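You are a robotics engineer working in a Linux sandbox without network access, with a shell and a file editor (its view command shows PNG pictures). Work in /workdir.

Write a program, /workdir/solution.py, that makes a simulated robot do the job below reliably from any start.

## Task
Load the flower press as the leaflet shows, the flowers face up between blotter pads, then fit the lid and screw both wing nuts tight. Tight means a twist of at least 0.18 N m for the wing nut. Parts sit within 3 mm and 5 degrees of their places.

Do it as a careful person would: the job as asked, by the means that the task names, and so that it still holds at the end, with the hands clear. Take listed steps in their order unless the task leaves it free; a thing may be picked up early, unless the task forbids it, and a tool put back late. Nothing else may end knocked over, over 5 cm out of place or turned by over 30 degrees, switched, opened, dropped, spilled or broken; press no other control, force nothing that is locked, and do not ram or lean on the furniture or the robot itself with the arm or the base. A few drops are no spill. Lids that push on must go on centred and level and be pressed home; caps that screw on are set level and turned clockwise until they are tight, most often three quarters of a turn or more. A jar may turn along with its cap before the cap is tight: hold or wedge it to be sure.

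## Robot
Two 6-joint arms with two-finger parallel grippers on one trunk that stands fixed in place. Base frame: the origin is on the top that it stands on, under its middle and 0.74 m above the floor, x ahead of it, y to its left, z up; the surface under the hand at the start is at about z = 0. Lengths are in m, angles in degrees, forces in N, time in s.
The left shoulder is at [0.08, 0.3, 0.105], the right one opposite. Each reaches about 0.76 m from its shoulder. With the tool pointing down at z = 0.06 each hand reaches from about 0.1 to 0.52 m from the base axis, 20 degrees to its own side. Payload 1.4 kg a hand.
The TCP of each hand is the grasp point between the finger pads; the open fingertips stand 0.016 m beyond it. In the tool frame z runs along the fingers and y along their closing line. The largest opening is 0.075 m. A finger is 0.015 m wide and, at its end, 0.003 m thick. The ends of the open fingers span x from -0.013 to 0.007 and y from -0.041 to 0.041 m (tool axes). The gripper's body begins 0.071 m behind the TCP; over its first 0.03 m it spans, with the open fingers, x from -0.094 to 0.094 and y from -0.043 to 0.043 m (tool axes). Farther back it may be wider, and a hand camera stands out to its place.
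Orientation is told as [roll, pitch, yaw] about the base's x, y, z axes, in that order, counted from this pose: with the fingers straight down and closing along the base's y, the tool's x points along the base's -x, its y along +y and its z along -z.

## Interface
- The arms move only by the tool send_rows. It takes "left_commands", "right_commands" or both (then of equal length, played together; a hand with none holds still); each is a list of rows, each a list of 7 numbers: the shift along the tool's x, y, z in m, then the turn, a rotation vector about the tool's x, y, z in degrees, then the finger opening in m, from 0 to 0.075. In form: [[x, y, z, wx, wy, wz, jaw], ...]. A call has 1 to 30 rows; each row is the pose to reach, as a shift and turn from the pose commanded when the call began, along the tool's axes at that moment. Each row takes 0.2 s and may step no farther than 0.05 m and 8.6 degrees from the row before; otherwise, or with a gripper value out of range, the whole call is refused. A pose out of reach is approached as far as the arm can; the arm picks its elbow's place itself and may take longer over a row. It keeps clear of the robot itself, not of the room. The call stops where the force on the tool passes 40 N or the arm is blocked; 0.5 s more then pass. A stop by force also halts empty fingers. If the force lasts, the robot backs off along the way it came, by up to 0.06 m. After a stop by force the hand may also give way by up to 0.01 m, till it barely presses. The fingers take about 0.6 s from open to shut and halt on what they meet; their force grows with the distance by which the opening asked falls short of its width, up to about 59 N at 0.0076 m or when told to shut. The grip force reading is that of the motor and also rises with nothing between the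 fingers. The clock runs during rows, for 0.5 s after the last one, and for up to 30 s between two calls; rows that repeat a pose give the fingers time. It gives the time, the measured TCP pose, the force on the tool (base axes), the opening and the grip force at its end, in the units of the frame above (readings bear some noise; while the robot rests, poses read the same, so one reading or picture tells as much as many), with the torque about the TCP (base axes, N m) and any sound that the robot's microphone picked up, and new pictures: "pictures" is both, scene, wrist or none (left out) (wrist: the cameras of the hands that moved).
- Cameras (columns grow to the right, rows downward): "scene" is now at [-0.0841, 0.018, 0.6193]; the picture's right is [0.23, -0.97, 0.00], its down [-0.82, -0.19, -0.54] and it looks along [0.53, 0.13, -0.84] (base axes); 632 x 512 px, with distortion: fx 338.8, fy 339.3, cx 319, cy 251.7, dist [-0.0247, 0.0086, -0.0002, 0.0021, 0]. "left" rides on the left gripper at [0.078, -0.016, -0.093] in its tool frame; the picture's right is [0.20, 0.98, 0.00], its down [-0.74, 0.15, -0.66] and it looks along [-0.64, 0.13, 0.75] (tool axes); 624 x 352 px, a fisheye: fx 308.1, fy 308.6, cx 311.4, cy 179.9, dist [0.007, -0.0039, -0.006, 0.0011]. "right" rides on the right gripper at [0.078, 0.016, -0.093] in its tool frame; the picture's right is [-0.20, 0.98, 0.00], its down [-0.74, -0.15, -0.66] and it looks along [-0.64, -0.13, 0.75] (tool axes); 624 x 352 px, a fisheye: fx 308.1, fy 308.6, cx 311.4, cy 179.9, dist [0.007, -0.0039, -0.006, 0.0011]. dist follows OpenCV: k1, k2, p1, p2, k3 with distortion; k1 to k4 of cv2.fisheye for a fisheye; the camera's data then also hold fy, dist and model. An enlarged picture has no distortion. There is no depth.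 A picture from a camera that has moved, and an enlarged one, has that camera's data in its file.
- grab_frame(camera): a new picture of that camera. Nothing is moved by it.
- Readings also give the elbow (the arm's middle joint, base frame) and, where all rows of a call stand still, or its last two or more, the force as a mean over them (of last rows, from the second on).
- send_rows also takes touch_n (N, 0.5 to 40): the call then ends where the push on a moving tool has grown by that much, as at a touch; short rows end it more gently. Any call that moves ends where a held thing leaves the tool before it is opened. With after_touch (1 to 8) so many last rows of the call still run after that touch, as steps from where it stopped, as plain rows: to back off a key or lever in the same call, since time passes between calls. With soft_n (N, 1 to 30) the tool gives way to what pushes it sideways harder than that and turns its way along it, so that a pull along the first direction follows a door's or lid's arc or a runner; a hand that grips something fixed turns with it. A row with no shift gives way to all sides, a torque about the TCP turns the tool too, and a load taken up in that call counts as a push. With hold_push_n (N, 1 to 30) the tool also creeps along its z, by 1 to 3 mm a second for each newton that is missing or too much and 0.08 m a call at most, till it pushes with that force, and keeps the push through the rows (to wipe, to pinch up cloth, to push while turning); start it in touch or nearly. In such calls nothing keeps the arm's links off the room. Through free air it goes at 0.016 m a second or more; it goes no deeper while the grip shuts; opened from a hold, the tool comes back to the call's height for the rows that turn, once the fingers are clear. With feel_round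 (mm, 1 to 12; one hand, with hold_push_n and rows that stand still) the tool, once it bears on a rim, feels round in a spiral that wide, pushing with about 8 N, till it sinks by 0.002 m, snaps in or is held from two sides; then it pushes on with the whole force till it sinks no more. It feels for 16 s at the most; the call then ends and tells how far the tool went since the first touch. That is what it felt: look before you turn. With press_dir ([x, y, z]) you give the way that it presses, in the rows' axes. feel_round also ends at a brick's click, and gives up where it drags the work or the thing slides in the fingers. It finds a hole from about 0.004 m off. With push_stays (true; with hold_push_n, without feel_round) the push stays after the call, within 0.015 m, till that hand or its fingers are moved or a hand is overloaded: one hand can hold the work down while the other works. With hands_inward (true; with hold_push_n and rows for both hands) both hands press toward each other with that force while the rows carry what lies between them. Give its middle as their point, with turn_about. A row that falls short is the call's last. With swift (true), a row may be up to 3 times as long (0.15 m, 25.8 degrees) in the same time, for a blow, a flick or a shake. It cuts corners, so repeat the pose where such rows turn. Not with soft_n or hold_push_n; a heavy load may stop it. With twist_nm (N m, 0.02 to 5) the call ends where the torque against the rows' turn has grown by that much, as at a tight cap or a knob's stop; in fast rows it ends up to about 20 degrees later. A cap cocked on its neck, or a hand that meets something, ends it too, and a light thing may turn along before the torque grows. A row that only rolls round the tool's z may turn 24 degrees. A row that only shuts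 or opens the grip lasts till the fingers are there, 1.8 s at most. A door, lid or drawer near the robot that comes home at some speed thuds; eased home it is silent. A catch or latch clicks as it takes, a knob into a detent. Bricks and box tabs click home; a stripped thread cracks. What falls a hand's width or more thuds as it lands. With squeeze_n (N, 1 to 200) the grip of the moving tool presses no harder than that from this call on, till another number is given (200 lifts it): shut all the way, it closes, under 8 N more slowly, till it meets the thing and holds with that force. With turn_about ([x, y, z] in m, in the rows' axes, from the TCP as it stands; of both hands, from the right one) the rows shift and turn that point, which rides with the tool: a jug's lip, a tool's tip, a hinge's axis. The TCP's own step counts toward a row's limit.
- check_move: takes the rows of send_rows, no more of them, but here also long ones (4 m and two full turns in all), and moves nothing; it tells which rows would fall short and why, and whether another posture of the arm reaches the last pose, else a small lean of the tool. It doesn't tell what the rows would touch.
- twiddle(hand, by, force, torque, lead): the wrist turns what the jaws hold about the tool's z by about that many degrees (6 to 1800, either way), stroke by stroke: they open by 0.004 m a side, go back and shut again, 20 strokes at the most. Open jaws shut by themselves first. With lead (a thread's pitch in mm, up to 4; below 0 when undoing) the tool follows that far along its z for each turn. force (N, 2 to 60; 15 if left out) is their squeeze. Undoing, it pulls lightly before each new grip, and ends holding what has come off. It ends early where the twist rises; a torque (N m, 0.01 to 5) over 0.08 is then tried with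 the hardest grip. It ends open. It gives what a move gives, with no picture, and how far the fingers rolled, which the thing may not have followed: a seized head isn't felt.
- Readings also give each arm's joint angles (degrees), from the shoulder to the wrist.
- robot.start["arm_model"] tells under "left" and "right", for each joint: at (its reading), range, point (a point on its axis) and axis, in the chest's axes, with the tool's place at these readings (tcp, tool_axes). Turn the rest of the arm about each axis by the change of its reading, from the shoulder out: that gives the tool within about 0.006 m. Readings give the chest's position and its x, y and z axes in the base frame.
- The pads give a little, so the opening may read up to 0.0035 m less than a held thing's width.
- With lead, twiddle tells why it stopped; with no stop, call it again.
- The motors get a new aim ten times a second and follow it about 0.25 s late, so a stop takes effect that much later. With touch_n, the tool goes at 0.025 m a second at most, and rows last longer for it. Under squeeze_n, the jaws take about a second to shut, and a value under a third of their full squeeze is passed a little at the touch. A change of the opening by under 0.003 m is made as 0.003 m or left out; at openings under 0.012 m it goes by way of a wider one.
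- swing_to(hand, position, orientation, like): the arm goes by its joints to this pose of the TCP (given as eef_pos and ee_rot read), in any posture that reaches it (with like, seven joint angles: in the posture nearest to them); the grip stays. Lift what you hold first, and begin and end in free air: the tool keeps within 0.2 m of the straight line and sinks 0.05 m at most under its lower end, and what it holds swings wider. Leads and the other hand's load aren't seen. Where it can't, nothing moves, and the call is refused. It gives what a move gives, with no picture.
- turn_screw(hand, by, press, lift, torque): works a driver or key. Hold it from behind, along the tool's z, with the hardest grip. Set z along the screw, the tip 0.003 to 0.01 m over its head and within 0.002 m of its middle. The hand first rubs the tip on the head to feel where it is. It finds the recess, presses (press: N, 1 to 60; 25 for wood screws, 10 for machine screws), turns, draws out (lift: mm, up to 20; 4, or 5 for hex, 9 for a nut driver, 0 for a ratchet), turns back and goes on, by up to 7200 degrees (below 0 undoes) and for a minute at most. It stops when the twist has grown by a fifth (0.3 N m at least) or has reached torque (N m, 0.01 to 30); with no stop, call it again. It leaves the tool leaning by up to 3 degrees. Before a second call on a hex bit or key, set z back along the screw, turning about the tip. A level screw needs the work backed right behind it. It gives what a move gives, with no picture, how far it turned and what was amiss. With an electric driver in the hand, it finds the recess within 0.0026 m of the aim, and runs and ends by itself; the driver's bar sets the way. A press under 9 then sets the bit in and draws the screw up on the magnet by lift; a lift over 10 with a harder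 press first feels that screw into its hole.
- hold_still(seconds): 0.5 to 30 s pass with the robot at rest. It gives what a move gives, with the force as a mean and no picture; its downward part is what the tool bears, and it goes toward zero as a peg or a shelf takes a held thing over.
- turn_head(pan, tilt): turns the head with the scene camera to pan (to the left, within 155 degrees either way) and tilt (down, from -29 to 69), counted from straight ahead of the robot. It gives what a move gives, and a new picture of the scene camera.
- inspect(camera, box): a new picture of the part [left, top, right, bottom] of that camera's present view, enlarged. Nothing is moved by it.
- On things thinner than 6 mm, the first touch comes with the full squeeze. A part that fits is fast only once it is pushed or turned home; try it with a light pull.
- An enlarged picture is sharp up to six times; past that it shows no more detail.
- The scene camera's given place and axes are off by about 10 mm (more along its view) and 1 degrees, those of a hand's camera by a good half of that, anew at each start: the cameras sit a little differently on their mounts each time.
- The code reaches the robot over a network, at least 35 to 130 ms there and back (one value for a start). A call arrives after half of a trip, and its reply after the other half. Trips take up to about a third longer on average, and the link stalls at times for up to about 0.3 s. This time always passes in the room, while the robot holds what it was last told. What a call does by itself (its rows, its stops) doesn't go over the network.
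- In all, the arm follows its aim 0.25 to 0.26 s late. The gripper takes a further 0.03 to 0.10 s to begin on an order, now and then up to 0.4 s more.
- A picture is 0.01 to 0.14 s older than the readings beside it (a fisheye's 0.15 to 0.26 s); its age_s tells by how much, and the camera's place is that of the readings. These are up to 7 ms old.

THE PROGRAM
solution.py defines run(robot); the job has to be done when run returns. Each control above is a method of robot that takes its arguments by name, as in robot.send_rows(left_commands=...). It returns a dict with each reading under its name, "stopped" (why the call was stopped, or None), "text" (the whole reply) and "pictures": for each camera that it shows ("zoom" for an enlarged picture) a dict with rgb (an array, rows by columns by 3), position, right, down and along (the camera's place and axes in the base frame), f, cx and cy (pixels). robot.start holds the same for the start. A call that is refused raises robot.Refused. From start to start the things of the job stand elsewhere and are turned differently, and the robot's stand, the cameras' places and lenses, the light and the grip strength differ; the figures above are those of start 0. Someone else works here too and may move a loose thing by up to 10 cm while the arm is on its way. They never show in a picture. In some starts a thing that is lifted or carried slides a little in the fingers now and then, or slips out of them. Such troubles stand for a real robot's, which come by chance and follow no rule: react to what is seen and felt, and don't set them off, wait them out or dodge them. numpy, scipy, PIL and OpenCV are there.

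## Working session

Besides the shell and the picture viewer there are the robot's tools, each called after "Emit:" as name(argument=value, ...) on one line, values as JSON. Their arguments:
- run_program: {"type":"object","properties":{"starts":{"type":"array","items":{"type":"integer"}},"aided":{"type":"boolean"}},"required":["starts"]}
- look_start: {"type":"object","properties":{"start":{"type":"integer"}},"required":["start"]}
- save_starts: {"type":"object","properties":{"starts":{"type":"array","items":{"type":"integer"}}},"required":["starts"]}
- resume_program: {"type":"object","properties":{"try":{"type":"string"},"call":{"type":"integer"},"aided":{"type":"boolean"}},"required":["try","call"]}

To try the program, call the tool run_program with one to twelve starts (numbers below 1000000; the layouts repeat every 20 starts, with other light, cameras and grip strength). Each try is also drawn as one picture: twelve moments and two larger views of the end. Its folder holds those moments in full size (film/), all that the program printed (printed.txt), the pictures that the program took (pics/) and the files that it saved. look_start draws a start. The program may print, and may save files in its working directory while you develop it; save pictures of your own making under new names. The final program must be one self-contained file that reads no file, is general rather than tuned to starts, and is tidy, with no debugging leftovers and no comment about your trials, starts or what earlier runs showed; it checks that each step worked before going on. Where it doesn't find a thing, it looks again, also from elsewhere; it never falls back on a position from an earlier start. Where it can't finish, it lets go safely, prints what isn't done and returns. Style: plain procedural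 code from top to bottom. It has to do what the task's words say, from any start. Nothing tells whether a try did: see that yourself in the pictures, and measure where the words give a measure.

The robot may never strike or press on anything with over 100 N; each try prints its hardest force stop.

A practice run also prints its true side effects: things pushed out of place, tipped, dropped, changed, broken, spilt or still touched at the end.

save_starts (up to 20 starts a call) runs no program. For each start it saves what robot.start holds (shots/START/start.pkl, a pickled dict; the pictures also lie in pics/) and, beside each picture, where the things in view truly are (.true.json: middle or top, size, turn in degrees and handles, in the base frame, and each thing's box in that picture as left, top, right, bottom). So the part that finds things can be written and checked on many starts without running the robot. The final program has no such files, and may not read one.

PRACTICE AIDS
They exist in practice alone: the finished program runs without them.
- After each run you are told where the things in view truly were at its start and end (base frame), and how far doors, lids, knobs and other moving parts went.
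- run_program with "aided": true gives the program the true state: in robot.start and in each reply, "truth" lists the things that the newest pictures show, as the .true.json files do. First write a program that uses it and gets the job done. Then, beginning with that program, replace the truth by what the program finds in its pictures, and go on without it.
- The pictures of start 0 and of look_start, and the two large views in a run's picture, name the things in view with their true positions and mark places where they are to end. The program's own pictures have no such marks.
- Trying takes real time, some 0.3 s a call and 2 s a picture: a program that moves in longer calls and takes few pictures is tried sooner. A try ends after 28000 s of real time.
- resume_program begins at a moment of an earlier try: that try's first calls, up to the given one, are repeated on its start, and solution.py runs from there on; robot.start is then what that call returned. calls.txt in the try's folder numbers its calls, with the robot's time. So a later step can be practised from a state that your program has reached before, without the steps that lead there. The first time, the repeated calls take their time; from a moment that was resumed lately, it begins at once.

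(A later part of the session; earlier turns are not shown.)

Emit:
run_program(starts=[0,6,11], aided=true)

```text
start 0: the program ran to its end; ended at 692 s after 260 calls; force stops 0; side effects: press chrysanthemum0 broken; picture: runs/024_start0/film.png
truly, at the start (base frame, m): press base middle [0.327, 0.12, 0.052], turned -90.0 degrees; blotter pad middle [0.191, 0.36, 0.019], turned -90.0 degrees; yellow chrysanthemum head middle [0.218, -0.026, 0.013], turned 138.0 degrees; yellow chrysanthemum head middle [0.493, -0.238, 0.008], turned -89.0 degrees; yellow chrysanthemum head middle [0.149, 0.006, 0.011], turned -134.0 degrees; blotter pad middle [0.275, 0.36, 0.019], turned -90.0 degrees; purple aster head middle [0.377, -0.24, 0.009], turned 158.0 degrees; purple aster head middle [0.335, -0.025, 0.013], turned -74.0 degrees; purple aster head middle [0.478, -0.151, 0.013], turned -167.0 degrees; blotter pad middle [0.359, 0.36, 0.019], turned -90.0 degrees; pink daisy head middle [0.385, -0.174, 0.013], turned -83.0 degrees; pink daisy head middle [0.322, -0.117, 0.013], turned 149.0 degrees; pink daisy head middle [0.418, -0.074, 0.013], turned 89.0 degrees; blotter pad middle [0.443, 0.36, 0.019], turned -90.0 degrees; press lid middle [0.439, 0.12, 0.014], turned -90.0 degrees; wing nut middle [0.219, 0.153, 0.017], turned -133.0 degrees
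truly, at the end (base frame, m): press base middle [0.327, 0.12, 0.052], turned -90.0 degrees; blotter pad middle [0.191, 0.36, 0.019], turned -90.0 degrees; yellow chrysanthemum head middle [0.192, 0.009, 0.013], turned 72.0 degrees; yellow chrysanthemum head middle [0.133, 0.01, 0.007], turned -127.0 degrees; blotter pad middle [0.275, 0.36, 0.019], turned -90.0 degrees; purple aster head middle [0.377, -0.24, 0.009], turned 158.0 degrees; purple aster head middle [0.355, -0.02, 0.013], turned -59.0 degrees; purple aster head middle [0.276, -0.06, 0.013], turned 129.0 degrees; blotter pad middle [0.359, 0.36, 0.019], turned -90.0 degrees; pink daisy head middle [0.385, -0.174, 0.013], turned -83.0 degrees; pink daisy head middle [0.418, -0.074, 0.013], turned 89.0 degrees; blotter pad middle [0.443, 0.36, 0.019], turned -90.0 degrees; press lid middle [0.439, 0.12, 0.014], turned -90.0 degrees; wing nut middle [0.231, -0.019, 0.015], turned 78.0 degrees; wing nut middle [0.181, 0.068, 0.017], turned -62.0 degrees; press board middle [0.317, 0.12, 0.008], turned -90.0 degrees

start 6: the program ran to its end; ended at 517 s after 199 calls; force stops 0; side effects: none; picture: runs/024_start6/film.png
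truly, at the start (base frame, m): press base middle [0.372, 0.141, 0.052], turned 110.0 degrees; blotter pad middle [0.241, 0.41, 0.019], turned -90.0 degrees; yellow chrysanthemum head middle [0.498, -0.06, 0.013], turned -3.0 degrees; yellow chrysanthemum head middle [0.396, -0.136, 0.013], turned -145.0 degrees; yellow chrysanthemum head middle [0.295, -0.127, 0.013], turned 176.0 degrees; blotter pad middle [0.325, 0.41, 0.019], turned -90.0 degrees; purple aster head middle [0.278, -0.056, 0.013], turned -88.0 degrees; purple aster head middle [0.382, -0.035, 0.013], turned -108.0 degrees; purple aster head middle [0.492, -0.186, 0.01], turned 24.0 degrees; blotter pad middle [0.409, 0.41, 0.019], turned -90.0 degrees; pink daisy head middle [0.221, 0.024, 0.013], turned -87.0 degrees; pink daisy head middle [0.27, -0.187, 0.01], turned 85.0 degrees; pink daisy head middle [0.44, -0.04, 0.013], turned -101.0 degrees; blotter pad middle [0.493, 0.41, 0.019], turned -90.0 degrees; press lid middle [0.489, 0.17, 0.014], turned -90.0 degrees; wing nut middle [0.267, 0.22, 0.017], turned -110.0 degrees
truly, at the end (base frame, m): press base middle [0.372, 0.141, 0.052], turned 110.0 degrees; blotter pad middle [0.241, 0.41, 0.019], turned -90.0 degrees; yellow chrysanthemum head middle [0.498, -0.06, 0.013], turned -3.0 degrees; yellow chrysanthemum head middle [0.396, -0.136, 0.013], turned -145.0 degrees; yellow chrysanthemum head middle [0.321, -0.126, 0.013], turned 46.0 degrees; blotter pad middle [0.325, 0.41, 0.019], turned -90.0 degrees; purple aster head middle [0.303, -0.03, 0.013], turned -56.0 degrees; purple aster head middle [0.382, -0.035, 0.013], turned -108.0 degrees; purple aster head middle [0.492, -0.186, 0.01], turned 24.0 degrees; blotter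 pad middle [0.409, 0.41, 0.019], turned -90.0 degrees; pink daisy head middle [0.305, 0.047, 0.013], turned 18.0 degrees; pink daisy head middle [0.27, -0.187, 0.01], turned 85.0 degrees; pink daisy head middle [0.44, -0.04, 0.013], turned -101.0 degrees; blotter pad middle [0.493, 0.41, 0.019], turned -90.0 degrees; press lid middle [0.489, 0.17, 0.014], turned -90.0 degrees; wing nut middle [0.254, -0.001, 0.017], turned -57.0 degrees

start 11: the program ran to its end; ended at 450 s after 177 calls; force stops 0; side effects: none; picture: runs/024_start11/film.png
truly, at the start (base frame, m): press base middle [0.327, 0.12, 0.052], turned -90.0 degrees; blotter pad middle [0.191, 0.36, 0.019], turned -90.0 degrees; yellow chrysanthemum head middle [0.226, 0.0, 0.013], turned 104.0 degrees; yellow chrysanthemum head middle [0.341, -0.212, 0.013], turned 9.0 degrees; yellow chrysanthemum head middle [0.275, -0.232, 0.012], turned -160.0 degrees; blotter pad middle [0.275, 0.36, 0.019], turned -90.0 degrees; purple aster head middle [0.229, -0.062, 0.013], turned -142.0 degrees; purple aster head middle [0.322, -0.073, 0.013], turned -90.0 degrees; purple aster head middle [0.447, -0.182, 0.013], turned 65.0 degrees; blotter pad middle [0.359, 0.36, 0.019], turned -90.0 degrees; pink daisy head middle [0.212, -0.205, 0.013], turned -15.0 degrees; pink daisy head middle [0.141, 0.011, 0.009], turned 28.0 degrees; pink daisy head middle [0.454, -0.023, 0.013], turned 115.0 degrees; blotter pad middle [0.443, 0.36, 0.019], turned -90.0 degrees; press lid middle [0.439, 0.12, 0.014], turned -90.0 degrees; wing nut middle [0.217, 0.17, 0.017], turned -110.0 degrees
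truly, at the end (base frame, m): press base middle [0.327, 0.12, 0.052], turned -90.0 degrees; blotter pad middle [0.191, 0.36, 0.019], turned -90.0 degrees; yellow chrysanthemum head middle [0.291, -0.126, 0.013], turned -164.0 degrees; yellow chrysanthemum head middle [0.383, -0.04, 0.013], turned 107.0 degrees; yellow chrysanthemum head middle [0.275, -0.232, 0.012], turned -160.0 degrees; blotter pad middle [0.275, 0.36, 0.019], turned -90.0 degrees; purple aster head middle [0.247, -0.047, 0.013], turned 174.0 degrees; purple aster head middle [0.322, -0.073, 0.013], turned -90.0 degrees; purple aster head middle [0.447, -0.182, 0.013], turned 65.0 degrees; blotter pad middle [0.359, 0.36, 0.019], turned -90.0 degrees; pink daisy head middle [0.212, -0.205, 0.013], turned -15.0 degrees; pink daisy head middle [0.171, -0.005, 0.013], turned -51.0 degrees; pink daisy head middle [0.454, -0.023, 0.013], turned 115.0 degrees; blotter pad middle [0.443, 0.36, 0.019], turned -90.0 degrees; press lid middle [0.439, 0.12, 0.014], turned -90.0 degrees; wing nut middle [0.218, 0.17, 0.017], turned -110.0 degrees
```

```bash
cd /workdir; for s in 0 6 11; do echo == $s; grep -v "glide\|misfit" runs/024_start$s/dbg.txt | cut -c1-190 | grep -v "^\[[0-9 s]*\] see\|width" | head -90; done
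```

```text
== 0
[44 121s] CHECKPOINT cal
[45 122s]      T [([0.218, -0.026, 0.013], 138.0, 0), ([0.493, -0.238, 0.008], -89.0, 17), ([0.149, 0.006, 0.011], -134.0, 28)]
[46 123s] flower yellow [0.15  0.008 0.013] 1.00 left [0.0, 0.8] 11
[52 138s] pass to [0.1773 0.019  0.008 ] lean -0
[52 139s] low way 0
[53 142s] !! call 53 send_rows stopped in row 3 (left hand): the held thing left the tool; the commanded pose is now the measured one []
[53 142s] MISHAP stopped in row 3 (left hand): the held thing left the tool; the commanded pose is now the measured one
[57 145s]      T [([0.218, -0.026, 0.013], 138.0, 0), ([0.493, -0.238, 0.008], -89.0, 17), ([0.143, 0.006, 0.009], -122.0, 21)]
[58 146s] flower yellow [ 0.22  -0.024  0.013] 1.00 left [0.0, 0.8] 12
[64 160s] tip over at [ 0.2523 -0.031   0.0682] yaw 180 cost 0.5
[67 175s] release [ 0.25 -0.98 -1.09 -0.   -0.11 -0.27] 0.0239 [0.9, 2.3, 0.0]
[73 187s]      T [([0.254, -0.028, 0.013], 139.0, 180), ([0.493, -0.238, 0.008], -89.0, 17), ([0.133, 0.01, 0.007], -127.0, 12)]
[74 188s] flower yellow [ 0.256 -0.026  0.013] 0.97 left [0.0, 0.9] 12
[83 211s] MISHAP the flower was not gripped
[89 227s]      T [([0.377, -0.24, 0.009], 158.0, 20), ([0.335, -0.025, 0.013], -74.0, 0), ([0.478, -0.151, 0.013], -167.0, 0)]
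[90 228s] flower purple [ 0.336 -0.024  0.013] 1.00 left [0.2, 1.1] 12
[96 245s] MISHAP the flower was not gripped
[99 248s]      T [([0.377, -0.24, 0.009], 158.0, 20), ([0.355, -0.02, 0.013], -59.0, 0), ([0.478, -0.151, 0.013], -167.0, 0)]
[100 251s] flower purple [ 0.48  -0.15   0.013] 0.99 right [None, 0.9] 11
[109 278s] tip over at [ 0.2723 -0.076   0.0682] yaw -75 cost 1.8
[112 291s] release [ 1.57 -0.72 -0.64  1.1  -2.36 -0.35] 0.0315 [1.0, -1.6, 2.3]
[117 318s]      T [([0.377, -0.24, 0.009], 158.0, 20), ([0.355, -0.02, 0.013], -59.0, 0), ([0.272, -0.078, 0.013], -119.0, 180)]
[118 321s] flower purple [ 0.274 -0.078  0.013] 1.00 left [0.1, 0.8] 12
[125 548s] tip over at [ 0.2773 -0.056   0.0682] yaw -165 cost 0.6
[129 708s] release [-0.77 -0.36 -1.97 -0.89  0.14 -0.24] 0.0304 [-1.5, 0.1, 1.4]
[135 851s]      T [([0.385, -0.174, 0.013], -83.0, 0), ([0.322, -0.117, 0.013], 149.0, 0), ([0.418, -0.074, 0.013], 89.0, 0)]
[136 854s] flower pink [ 0.324 -0.116  0.013] 1.00 right [1.3, 0.8] 12
[142 883s] tip over at [ 0.4473 -0.191   0.0682] yaw -90 cost 2.1
[146 898s] release [ 0.4   2.75 -1.02  0.53 -0.18  0.21] 0.03 [-5.3, 3.1, 1.8]
[151 916s]      T [([0.385, -0.174, 0.013], -83.0, 0), ([0.454, -0.195, 0.013], 16.0, 180), ([0.418, -0.074, 0.013], 89.0, 0)]
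[153 917s]      T [([0.219, 0.153, 0.017], -133.0, 0)]
[155 922s] nut 0.98 1.00 [ 1.57  1.51  1.24  0.62 -0.15 46.74] [220.57 154.51   9.24] yaw 47
[155 922s] nut 0.99 1.00 [ 0.77 -0.54  0.11  0.24 -0.03  0.  ] [221.34 153.97   8.11] yaw 47
[157 926s] nut 0.96 1.00 [ 0.59  0.25  1.09 -0.16 -0.3  46.52] [220.92 153.22   9.09] yaw 47
[157 926s] nut 0.97 1.00 [ 0.41  0.68  0.07 -0.05 -0.24 -0.06] [221.33 153.91   8.07] yaw 46
[157 926s] grip left cost 0.2 lean 12
[159 930s] TOPPLE
[164 941s]      T [([0.194, 0.13, 0.017], 130.0, 0)]
[167 946s] nut 0.98 1.00 [  1.59  -1.91   0.24   0.45   0.12 109.55] [218.59  71.09   8.24] yaw 110
[167 946s] nut 0.98 1.00 [ 0.14 -0.14  0.02 -0.03  0.18 -0.06] [218.73  70.95   8.02] yaw 109
[169 950s] nut 0.97 1.00 [  0.98  -0.97   0.15   0.33   0.05 109.88] [218.71  70.98   8.15] yaw 110
[169 950s] nut 0.97 1.00 [ 0.07 -0.11  0.01 -0.03  0.09  0.03] [218.78  70.87   8.01] yaw 110
[169 950s] grip left cost 0.0 lean 12
[171 954s] NUT IN HAND
[175 968s] END stood
[177 970s]      T [([0.194, 0.13, 0.017], 130.0, 0)]
[179 972s] nut 0.96 1.00 [  0.73  -1.45  -0.23   0.6   -0.15 118.41] [181.73  69.55   7.77] yaw 118
[179 972s] nut 0.96 1.00 [-0.09  0.12 -0.02  0.1   0.03  0.1 ] [181.64  69.67   7.98] yaw 119
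[179 973s] grip left cost 0.0 lean 12
[183 979s] TOPPLE
[188 990s]      T [([0.194, 0.13, 0.017], 130.0, 0)]
[191 996s] nut 0.97 1.00 [  0.69  -0.38  -0.08   0.73  -0.08 117.07] [169.69  66.62   7.92] yaw 117
[191 996s] nut 0.97 1.00 [-0.01  0.03 -0.01  0.03  0.09  0.09] [169.69  66.65   7.99] yaw 117
[191 996s] grip left cost 0.0 lean 12
[193 1000s] NUT IN HAND
[197 1010s] END stood
[199 1012s]      T [([0.194, 0.13, 0.017], 130.0, 0)]
[201 1014s] nut 0.96 1.00 [  1.39  -1.84   0.14   0.32  -0.28 130.43] [196.39 131.16   8.14] yaw 130
[201 1014s] nut 0.96 1.00 [ 0.09 -0.09  0.01  0.11 -0.01  0.  ] [196.48 131.08   8.01] yaw 130
[201 1014s] grip left cost 0.0 lean 12
[204 1019s] TOPPLE
[209 1031s]      T [([0.219, -0.025, 0.014], 85.0, 121)]
[212 1037s] nut 0.89 0.67 [ 10.09   2.31   0.1   63.88 -81.68 -68.17] [231.09 -28.69   8.1 ] yaw -98
[214 1041s] nut 0.97 1.00 [-12.85   0.37  11.07  89.41 -96.34 -53.88] [225.24 -25.31  19.07] yaw -95
[214 1041s] grip left cost 3.5 lean 40
[216 1046s] MISHAP the nut was not gripped
[220 1053s]      T [([0.231, -0.019, 0.015], 78.0, 90)]
[223 1058s] nut 0.98 0.90 [  7.08  -5.03   2.55  71.96 -73.73 -91.95] [244.08 -24.03  10.55] yaw -106
[225 1062s] nut 0.89 0.61 [  -0.3   -11.3     6.13   25.76 -106.84 -104.34] [240.78 -22.32  14.13] yaw -146
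[227 1065s] nut 0.91 0.90 [  4.32   0.23   8.64 119.94   3.33   0.13] [236.1  -15.09  16.64] yaw 2
[231 1081s] nut 0.78 0.41 [  1.9   11.6   -0.26  -5.09   0.25 107.43] [235.01 -24.49   7.74] yaw 107
[231 1081s] MISHAP the nut is not where it was
[234 1100s]      T [([0.231, -0.019, 0.015], 78.0, 90)]
[237 1151s] nut 0.98 0.93 [  8.46  -4.88   2.63  72.57 -73.51 -91.55] [243.46 -23.88  10.63] yaw -106
[239 1191s] nut 0.89 0.62 [  -0.81   -9.17    5.79   26.96 -105.77 -104.76] [241.65 -22.05  13.79] yaw -145
[241 1228s] nut 0.93 0.89 [  6.84  -2.78   6.93 120.65  -0.29  -6.25] [239.49 -17.83  14.93] yaw -3
[245 1285s] nut 0.78 0.46 [ -3.82 -26.49  -0.12  -6.66   0.79 105.1 ] [234.68 -25.33   7.88] yaw 105
[245 1285s] MISHAP the nut is not where it was
[248 1308s]      T [([0.231, -0.019, 0.015], 78.0, 90)]
[251 1385s] nut 0.98 0.92 [  8.28  -4.77   2.79  73.02 -73.57 -91.41] [243.28 -23.77  10.79] yaw -105
[253 1438s] nut 0.89 0.62 [  -0.49   -9.39    5.67   26.65 -105.33 -104.86] [241.79 -22.16  13.67] yaw -145
[255 1493s] nut 0.91 0.88 [  4.71   0.08   8.7  121.54  -0.68  -6.08] [237.5  -15.08  16.7 ] yaw -3
[259 1564s] nut 0.77 0.47 [ -5.   -24.05  -0.76  -1.48   3.11 104.61] [233.5  -24.13   7.24] yaw 105
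[259 1564s] MISHAP the nut is not where it was
[260 1566s] end cpu 44.650467533
== 6
[39 109s] CHECKPOINT cal
[40 110s]      T [([0.498, -0.06, 0.013], -3.0, 0), ([0.396, -0.136, 0.013], -145.0, 0), ([0.295, -0.127, 0.013], 176.0, 0)]
[41 111s] flower yellow [ 0.296 -0.126  0.013] 1.00 right [1.3, 0.8] 11
[47 129s] tip over at [ 0.3205 -0.1244  0.0682] yaw -75 cost 0.6
[51 175s] release [ 3.04  0.   -1.05  0.39  0.81 -0.26] 0.0283 [-3.7, 2.1, -0.2]
[56 212s]      T [([0.498, -0.06, 0.013], -3.0, 0), ([0.396, -0.136, 0.013], -145.0, 0), ([0.321, -0.125, 0.013], -8.0, 180)]
[57 213s] flower yellow [ 0.322 -0.124  0.013] 1.00 right [1.3, 0.8] 11
[63 227s] tip over at [ 0.3205 -0.1244  0.0682] yaw -75 cost 0.6
[66 266s] release [ 5.    0.08 -1.36  0.27  0.52 -0.39] 0.0308 [-1.1, -0.6, -0.3]
[71 310s]      T [([0.498, -0.06, 0.013], -3.0, 0), ([0.396, -0.136, 0.013], -145.0, 0), ([0.313, -0.127, 0.013], 141.0, 0)]
[72 311s] flower yellow [ 0.314 -0.126  0.013] 1.00 right [1.3, 0.8] 11
[78 327s] tip over at [ 0.3205 -0.1244  0.0682] yaw -75 cost 0.6
[81 365s] release [ 4.49  1.48  0.03  0.12  0.27 -0.48] 0.0297 [-2.0, 1.2, 0.0]
[86 411s]      T [([0.278, -0.056, 0.013], -88.0, 0), ([0.382, -0.035, 0.013], -108.0, 0), ([0.492, -0.186, 0.01], 24.0, 23)]
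[87 412s] flower purple [ 0.28  -0.056  0.013] 1.00 left [0.0, 0.8] 11
[89 417s] MISHAP the flower is no longer where it was
[91 420s]      T [([0.232, -0.103, 0.013], -86.0, 0), ([0.382, -0.035, 0.013], -108.0, 0), ([0.492, -0.186, 0.01], 24.0, 23)]
[92 421s] flower purple [ 0.234 -0.102  0.013] 1.00 left [0.1, 0.8] 13
[98 434s] tip over at [ 0.3055 -0.0394  0.0682] yaw -165 cost 0.6
[101 447s] release [-0.02 -4.59 -0.08 -0.37 -0.23 -0.33] 0.0294 [-0.6, 2.4, 0.2]
[107 458s]      T [([0.303, -0.03, 0.013], -56.0, 180), ([0.382, -0.035, 0.013], -108.0, 0), ([0.492, -0.186, 0.01], 24.0, 23)]
[108 459s] flower purple [ 0.306 -0.03   0.013] 1.00 left [0.0, 0.8] 13
[112 468s] MISHAP the flower is no longer where it was
[114 470s]      T [([0.221, 0.024, 0.013], -87.0, 0), ([0.27, -0.187, 0.01], 85.0, 22), ([0.44, -0.04, 0.013], -101.0, 0)]
[115 470s] flower pink [0.22  0.026 0.013] 0.74 left [0.0, 0.8] 12
[121 484s] tip over at [0.3105 0.0406 0.0682] yaw -150 cost 0.3
[124 501s] release [ 0.46 -2.26 -1.16 -0.38 -0.   -0.23] 0.0297 [-0.6, -0.1, -1.1]
[130 511s]      T [([0.305, 0.047, 0.013], 18.0, 180), ([0.27, -0.187, 0.01], 85.0, 22), ([0.44, -0.04, 0.013], -101.0, 0)]
[132 513s]      T [([0.267, 0.22, 0.017], -110.0, 0)]
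[134 517s] nut 0.98 1.00 [ 0.43  1.27  0.65  1.05 -0.05 70.  ] [271.43 220.27   8.65] yaw 70
[134 517s] nut 0.99 1.00 [ 0.61 -0.2   0.08  0.3   0.05 -0.24] [272.04 220.08   8.08] yaw 70
[136 521s] nut 0.96 1.00 [-1.6  -2.48  0.41  0.38 -0.19 69.41] [273.44 220.59   8.41] yaw 69
[136 521s] nut 0.96 1.00 [-0.06 -0.39  0.03 -0.02  0.09 -0.  ] [273.38 220.2    8.03] yaw 69
[136 521s] grip left cost 0.5 lean 12
[138 526s] TOPPLE
[143 540s]      T [([0.264, 0.014, 0.017], -57.0, 0)]
[146 545s] nut 0.95 1.00 [  1.05  -1.    -0.17   0.67  -0.02 122.75] [266.05  14.     7.83] yaw 123
[146 545s] nut 0.95 1.00 [-0.07  0.08 -0.02  0.01  0.1   0.07] [265.98  14.08   7.98] yaw 123
[146 545s] grip left cost 0.1 lean 12
[150 554s] NUT IN HAND
[154 569s] END stood
[156 570s]      T [([0.254, -0.001, 0.017], -57.0, 0)]
[158 573s] nut 0.98 1.00 [  1.88  -5.01  -0.17   0.05   0.33 108.55] [270.88 119.99   7.83] yaw 109
[158 573s] nut 0.98 1.00 [-0.12  0.11 -0.01 -0.05  0.1   0.07] [270.76 120.1    7.99] yaw 109
[160 575s] nut 0.97 1.00 [  1.69  -1.16  -0.22   0.39  -0.19 109.56] [271.45 119.94   7.78] yaw 110
[160 576s] nut 0.96 1.00 [-0.08  0.15 -0.02  0.06  0.02  0.01] [271.37 120.09   7.98] yaw 110
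[160 576s] grip left cost 0.1 lean 12
[162 580s] TOPPLE
[167 591s]      T [([0.254, -0.001, 0.017], -57.0, 0)]
[170 597s] nut 0.96 1.00 [  1.1   -1.39  -0.61   0.33  -0.19 122.66] [256.1   -0.39   7.39] yaw 123
[170 597s] nut 0.96 1.00 [-0.34  0.39 -0.06  0.12  0.04 -0.  ] [255.76  -0.01   7.94] yaw 123
[170 597s] grip left cost 0.0 lean 12
[173 602s] NUT IN HAND
[177 614s] END stood
[179 615s]      T [([0.253, -0.001, 0.017], -57.0, 0)]
[181 618s] nut 0.98 1.00 [  1.93  -2.1   -0.06   1.34  -0.31 130.55] [238.93  58.9    7.94] yaw 131
[181 618s] nut 0.98 1.00 [ 0.03 -0.01 -0.02  0.08  0.15  0.04] [238.95  58.89   7.98] yaw 131
[181 618s] grip left cost 0.0 lean 12
[184 624s] TOPPLE
[189 634s]      T [([0.253, -0.001, 0.017], -57.0, 0)]
[192 641s] nut 0.97 1.00 [  0.46  -1.43  -0.48   0.82  -0.53 122.36] [255.46  -0.43   7.52] yaw 122
[192 641s] nut 0.96 1.00 [-0.24  0.27 -0.04  0.19 -0.   -0.04] [255.22  -0.17   7.96] yaw 122
[192 641s] grip left cost 0.0 lean 12
[195 647s] NUT IN HAND
[199 660s] END stood
[199 660s] end cpu 38.546641439
== 11
[43 129s] CHECKPOINT cal
[44 129s]      T [([0.226, 0.0, 0.013], 104.0, 0), ([0.341, -0.212, 0.013], 9.0, 0), ([0.275, -0.232, 0.012], -160.0, 30)]
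[45 130s] flower yellow [0.234 0.002 0.013] 1.00 left [0.0, 0.8] 11
[51 144s] tip over at [ 0.2827 -0.1286  0.0682] yaw 180 cost 0.4
[54 157s] release [ 0.23 -1.01 -3.62  1.09 -0.01 -0.31] 0.0302 [0.2, 2.4, 0.5]
[60 168s]      T [([0.272, -0.131, 0.013], -166.0, 180), ([0.341, -0.212, 0.013], 9.0, 0), ([0.275, -0.232, 0.012], -160.0, 30)]
[61 169s] flower yellow [ 0.28  -0.126  0.013] 1.00 left [0.2, 0.8] 11
[68 184s] MISHAP the flower was not gripped
[71 188s]      T [([0.291, -0.126, 0.013], -164.0, 180), ([0.341, -0.212, 0.013], 9.0, 0), ([0.275, -0.232, 0.012], -160.0, 30)]
[72 190s] flower yellow [ 0.35  -0.208  0.013] 1.00 right [1.8, 0.8] 13
[79 237s] tip over at [ 0.3927 -0.0336  0.0682] yaw -75 cost 0.7
[82 252s] release [ 0.77 -1.53 -1.75  0.54 -0.23  0.03] 0.0318 [0.4, -1.0, 0.7]
[87 271s]      T [([0.229, -0.062, 0.013], -142.0, 0), ([0.322, -0.073, 0.013], -90.0, 0), ([0.447, -0.182, 0.013], 65.0, 0)]
[88 272s] flower purple [ 0.236 -0.058  0.013] 1.00 left [0.0, 0.8] 13
[94 287s] tip over at [ 0.2577 -0.0436  0.0682] yaw -165 cost 0.4
[98 304s] release [ 0.06 -3.   -2.06 -0.71 -0.04 -0.12] 0.0302 [0.2, 4.1, 0.5]
[104 315s]      T [([0.249, -0.047, 0.013], 149.0, 180), ([0.322, -0.073, 0.013], -90.0, 0), ([0.447, -0.182, 0.013], 65.0, 0)]
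[105 316s] flower purple [ 0.256 -0.044  0.013] 1.00 left [0.0, 0.8] 13
[109 328s] pass to [0.2077 0.0014 0.008 ] lean -0
[109 328s] low way 0
[111 332s] in hand 0.91 0.55 True True [ 0.36  0.65 -0.28 -6.22  1.55 -0.  ]
[115 339s]      T [([0.198, 0.0, 0.013], 141.0, 180), ([0.322, -0.073, 0.013], -90.0, 0), ([0.447, -0.182, 0.013], 65.0, 0)]
[116 339s] flower purple [0.2077 0.0014 0.0125] 1.00 left [0.0, 0.8] 13
[122 351s] tip over at [ 0.2577 -0.0436  0.0682] yaw -165 cost 0.4
[125 366s] release [ 0.51 -0.75 -3.1   0.44  0.25  0.03] 0.0318 [-0.5, -1.2, 0.4]
[131 377s]      T [([0.212, -0.205, 0.013], -15.0, 0), ([0.141, 0.011, 0.009], 28.0, 19), ([0.454, -0.023, 0.013], 115.0, 0)]
[132 378s] flower pink [0.148 0.014 0.013] 1.00 left [0.0, 0.8] 13
[139 393s] pass to [0.1777 0.0014 0.008 ] lean -0
[139 393s] low way 0
[141 401s] in hand 0.97 0.79 False True [-1.47  3.47  0.    4.63  2.57 -0.  ]
[145 410s]      T [([0.212, -0.205, 0.013], -15.0, 0), ([0.171, -0.005, 0.013], -51.0, 0), ([0.454, -0.023, 0.013], 115.0, 0)]
[147 411s]      T [([0.217, 0.17, 0.017], -110.0, 0)]
[149 414s] nut 0.98 1.00 [-0.18 -1.68  1.5   0.24  0.13 70.12] [222.82 173.32   9.5 ] yaw 70
[149 414s] nut 0.99 1.00 [ 0.94 -0.5   0.12 -0.04  0.14 -0.38] [223.75 172.83   8.12] yaw 70
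[151 418s] nut 0.96 1.00 [-0.61 -0.96  0.63 -0.14  0.58 70.57] [224.14 172.87   8.63] yaw 71
[151 418s] nut 0.97 1.00 [-0.08 -0.49  0.05 -0.09  0.2  -0.03] [224.07 172.38   8.05] yaw 71
[151 418s] grip left cost 0.1 lean 12
[153 422s] TOPPLE
[153 422s] END the left hand cannot reach [ 0.197 -0.062  0.059]
[157 426s]      T [([0.217, 0.17, 0.017], -110.0, 0)]
[159 430s] nut 0.98 1.00 [ 0.49 -1.49  1.45  0.07  0.07 70.2 ] [223.49 173.51   9.45] yaw 70
[159 430s] nut 0.99 1.00 [ 0.89 -0.49  0.12 -0.1   0.1  -0.22] [224.38 173.02   8.12] yaw 70
[161 433s] nut 0.96 1.00 [-1.16 -1.12  0.64 -0.16  0.65 70.55] [224.23 172.9    8.64] yaw 71
[161 433s] nut 0.97 1.00 [-0.07 -0.49  0.05 -0.09  0.25 -0.08] [224.16 172.41   8.05] yaw 70
[161 433s] grip left cost 0.1 lean 12
[163 437s] TOPPLE
[163 437s] END the left hand cannot reach [ 0.197 -0.062  0.059]
[167 441s]      T [([0.218, 0.17, 0.017], -110.0, 0)]
[169 445s] nut 0.98 1.00 [-1.3  -1.78  1.5   0.23  0.24 69.96] [223.7  173.22   9.5 ] yaw 70
[169 445s] nut 0.99 1.00 [ 0.95 -0.52  0.13 -0.06  0.17 -0.14] [224.65 172.7    8.13] yaw 70
[171 449s] nut 0.96 1.00 [-1.09 -1.46  0.7  -0.12  0.57 70.52] [224.57 172.24   8.7 ] yaw 71
[171 449s] nut 0.97 1.00 [-0.09 -0.56  0.06 -0.09  0.22 -0.01] [224.48 171.69   8.06] yaw 71
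[171 449s] grip left cost 0.1 lean 12
[175 454s] TOPPLE
[175 454s] END the left hand cannot reach [ 0.197 -0.062  0.059]
[177 457s] end cpu 37.267105467
```

```bash
cd /workdir && wc -l src/*.py && cat build.sh && cat devrun.py
```

```text
    56 src/00_head.py
    80 src/10_geom.py
   345 src/20_arm.py
   138 src/30_cam.py
   147 src/40_edges.py
   192 src/45_small.py
   211 src/50_calib.py
   231 src/55_bench.py
   222 src/60_slabs.py
   198 src/70_flowers.py
   339 src/80_nuts.py
    63 src/90_run.py
  2222 total
#!/bin/bash
cd /workdir && cat src/*.py | python3 -c "import sys; print(sys.stdin.read().rstrip())" > core.py && python3 -c "import core"
"""dev wrapper: records calls, allows checkpoints."""
import sys; sys.path.insert(0,'/workdir')
from dv import *
import os, traceback
class Rec:
    def __init__(s,robot):
        s.r=robot; s.start=robot.start; s.Refused=robot.Refused; s.n=0; s.log=[]; s.last=robot.start; s.truth=robot.start.get('truth')
    def __getattr__(s,name):
        f=getattr(s.r,name)
        def g(**kw):
            r=f(**kw); s.n+=1; s.last=r
            if r.get('truth'): s.truth=r['truth']
            s.log.append((s.n,name,kw,{k:v for k,v in r.items() if k not in('pictures','text')}))
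            odd=[k for k in r if not any(k.startswith(p) for p in('left_','right_','chest','head','time','text','stopped','pictures','truth')) and 'joints allow' not in k and 'stops so far' not in k]
            if r.get('stopped') or (odd and name!='inspect' and name!='grab_frame'): dbg('!! call',s.n,name,r.get('stopped'),[(k,r[k]) for k in odd])
            return r
        return g
F=[None]; T0=time.time()
def dbg(*a):
    if F[0] is None: F[0]=open('dbg.txt','a')
    print('[%d %ds]'%(getattr(getattr(job,'robot',None),'n',0),time.time()-T0),*a,file=F[0],flush=True)
core.dbg=dbg
def state(): return {k:v for k,v in vars(job).items() if k!='robot'}
def checkpoint(name):
    pickle.dump((job.robot.n,state()),open('ck_%s.pkl'%name,'wb')); dbg('CHECKPOINT',name)
def restore(robot,path):
    n,st=pickle.load(open(path,'rb')); vars(job).update(st); job.robot=robot; robot.n=n
    for a in job.arms: a.primed=getattr(a,'primed',False)
NV=[0]
def keep(tag,view,**kw):
    os.makedirs('views',exist_ok=True); NV[0]+=1
    d={k:v for k,v in vars(view).items() if k in('lens','T')}; d['rgb']=(view.rgb-4).astype(np.uint8); d['clear']=view.clear>0.5
    d['tint']=(float(np.log(view.rgb[0,0,0]/view.rgb[0,0,1])-view.red[0,0]),float(np.log(view.rgb[0,0,1]/view.rgb[0,0,2])-view.yellow[0,0]))
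    pickle.dump((d,kw),open('views/%04d_%03d_%s.pkl'%(job.robot.n,NV[0],tag),'wb'))
def getview(f):
    d,kw=pickle.load(open(f,'rb')); v=make_view(dict(d['lens'],rgb=d['rgb']),d['T'],d['tint']); v.clear=d['clear'].astype(np.float32); return v,kw
def guarded(robot,fn):
    R=Rec(robot)
    try: fn(R)
    except Exception: dbg(traceback.format_exc()); print(traceback.format_exc()[-300:])
    pickle.dump(R.log,open('log.pkl','wb')); pickle.dump(LAGS,open('lags.pkl','wb')); dbg('end cpu',time.process_time())
def spy(name,fn):
    f=getattr(core,name)
    def g(*a,**k):
        r=f(*a,**k); fn(r,*a,**k); return r
    setattr(core,name,g)
core.keep=keep
def mm(g): return (np.asarray(g)*np.r_[[1000]*3,[1/DEG]*3][:len(g)]).round(2)
core.mm=mm
LAGS=[]
_ll=core.learn_lag
def ll(arm,motor,direction,rate):
    LAGS.append((arm.name,rate,arm.motor.copy(),np.array(direction,float),lag_along(arm,direction)+motor-arm.motor,motor-arm.motor)); _ll(arm,motor,direction,rate)
core.learn_lag=ll
```

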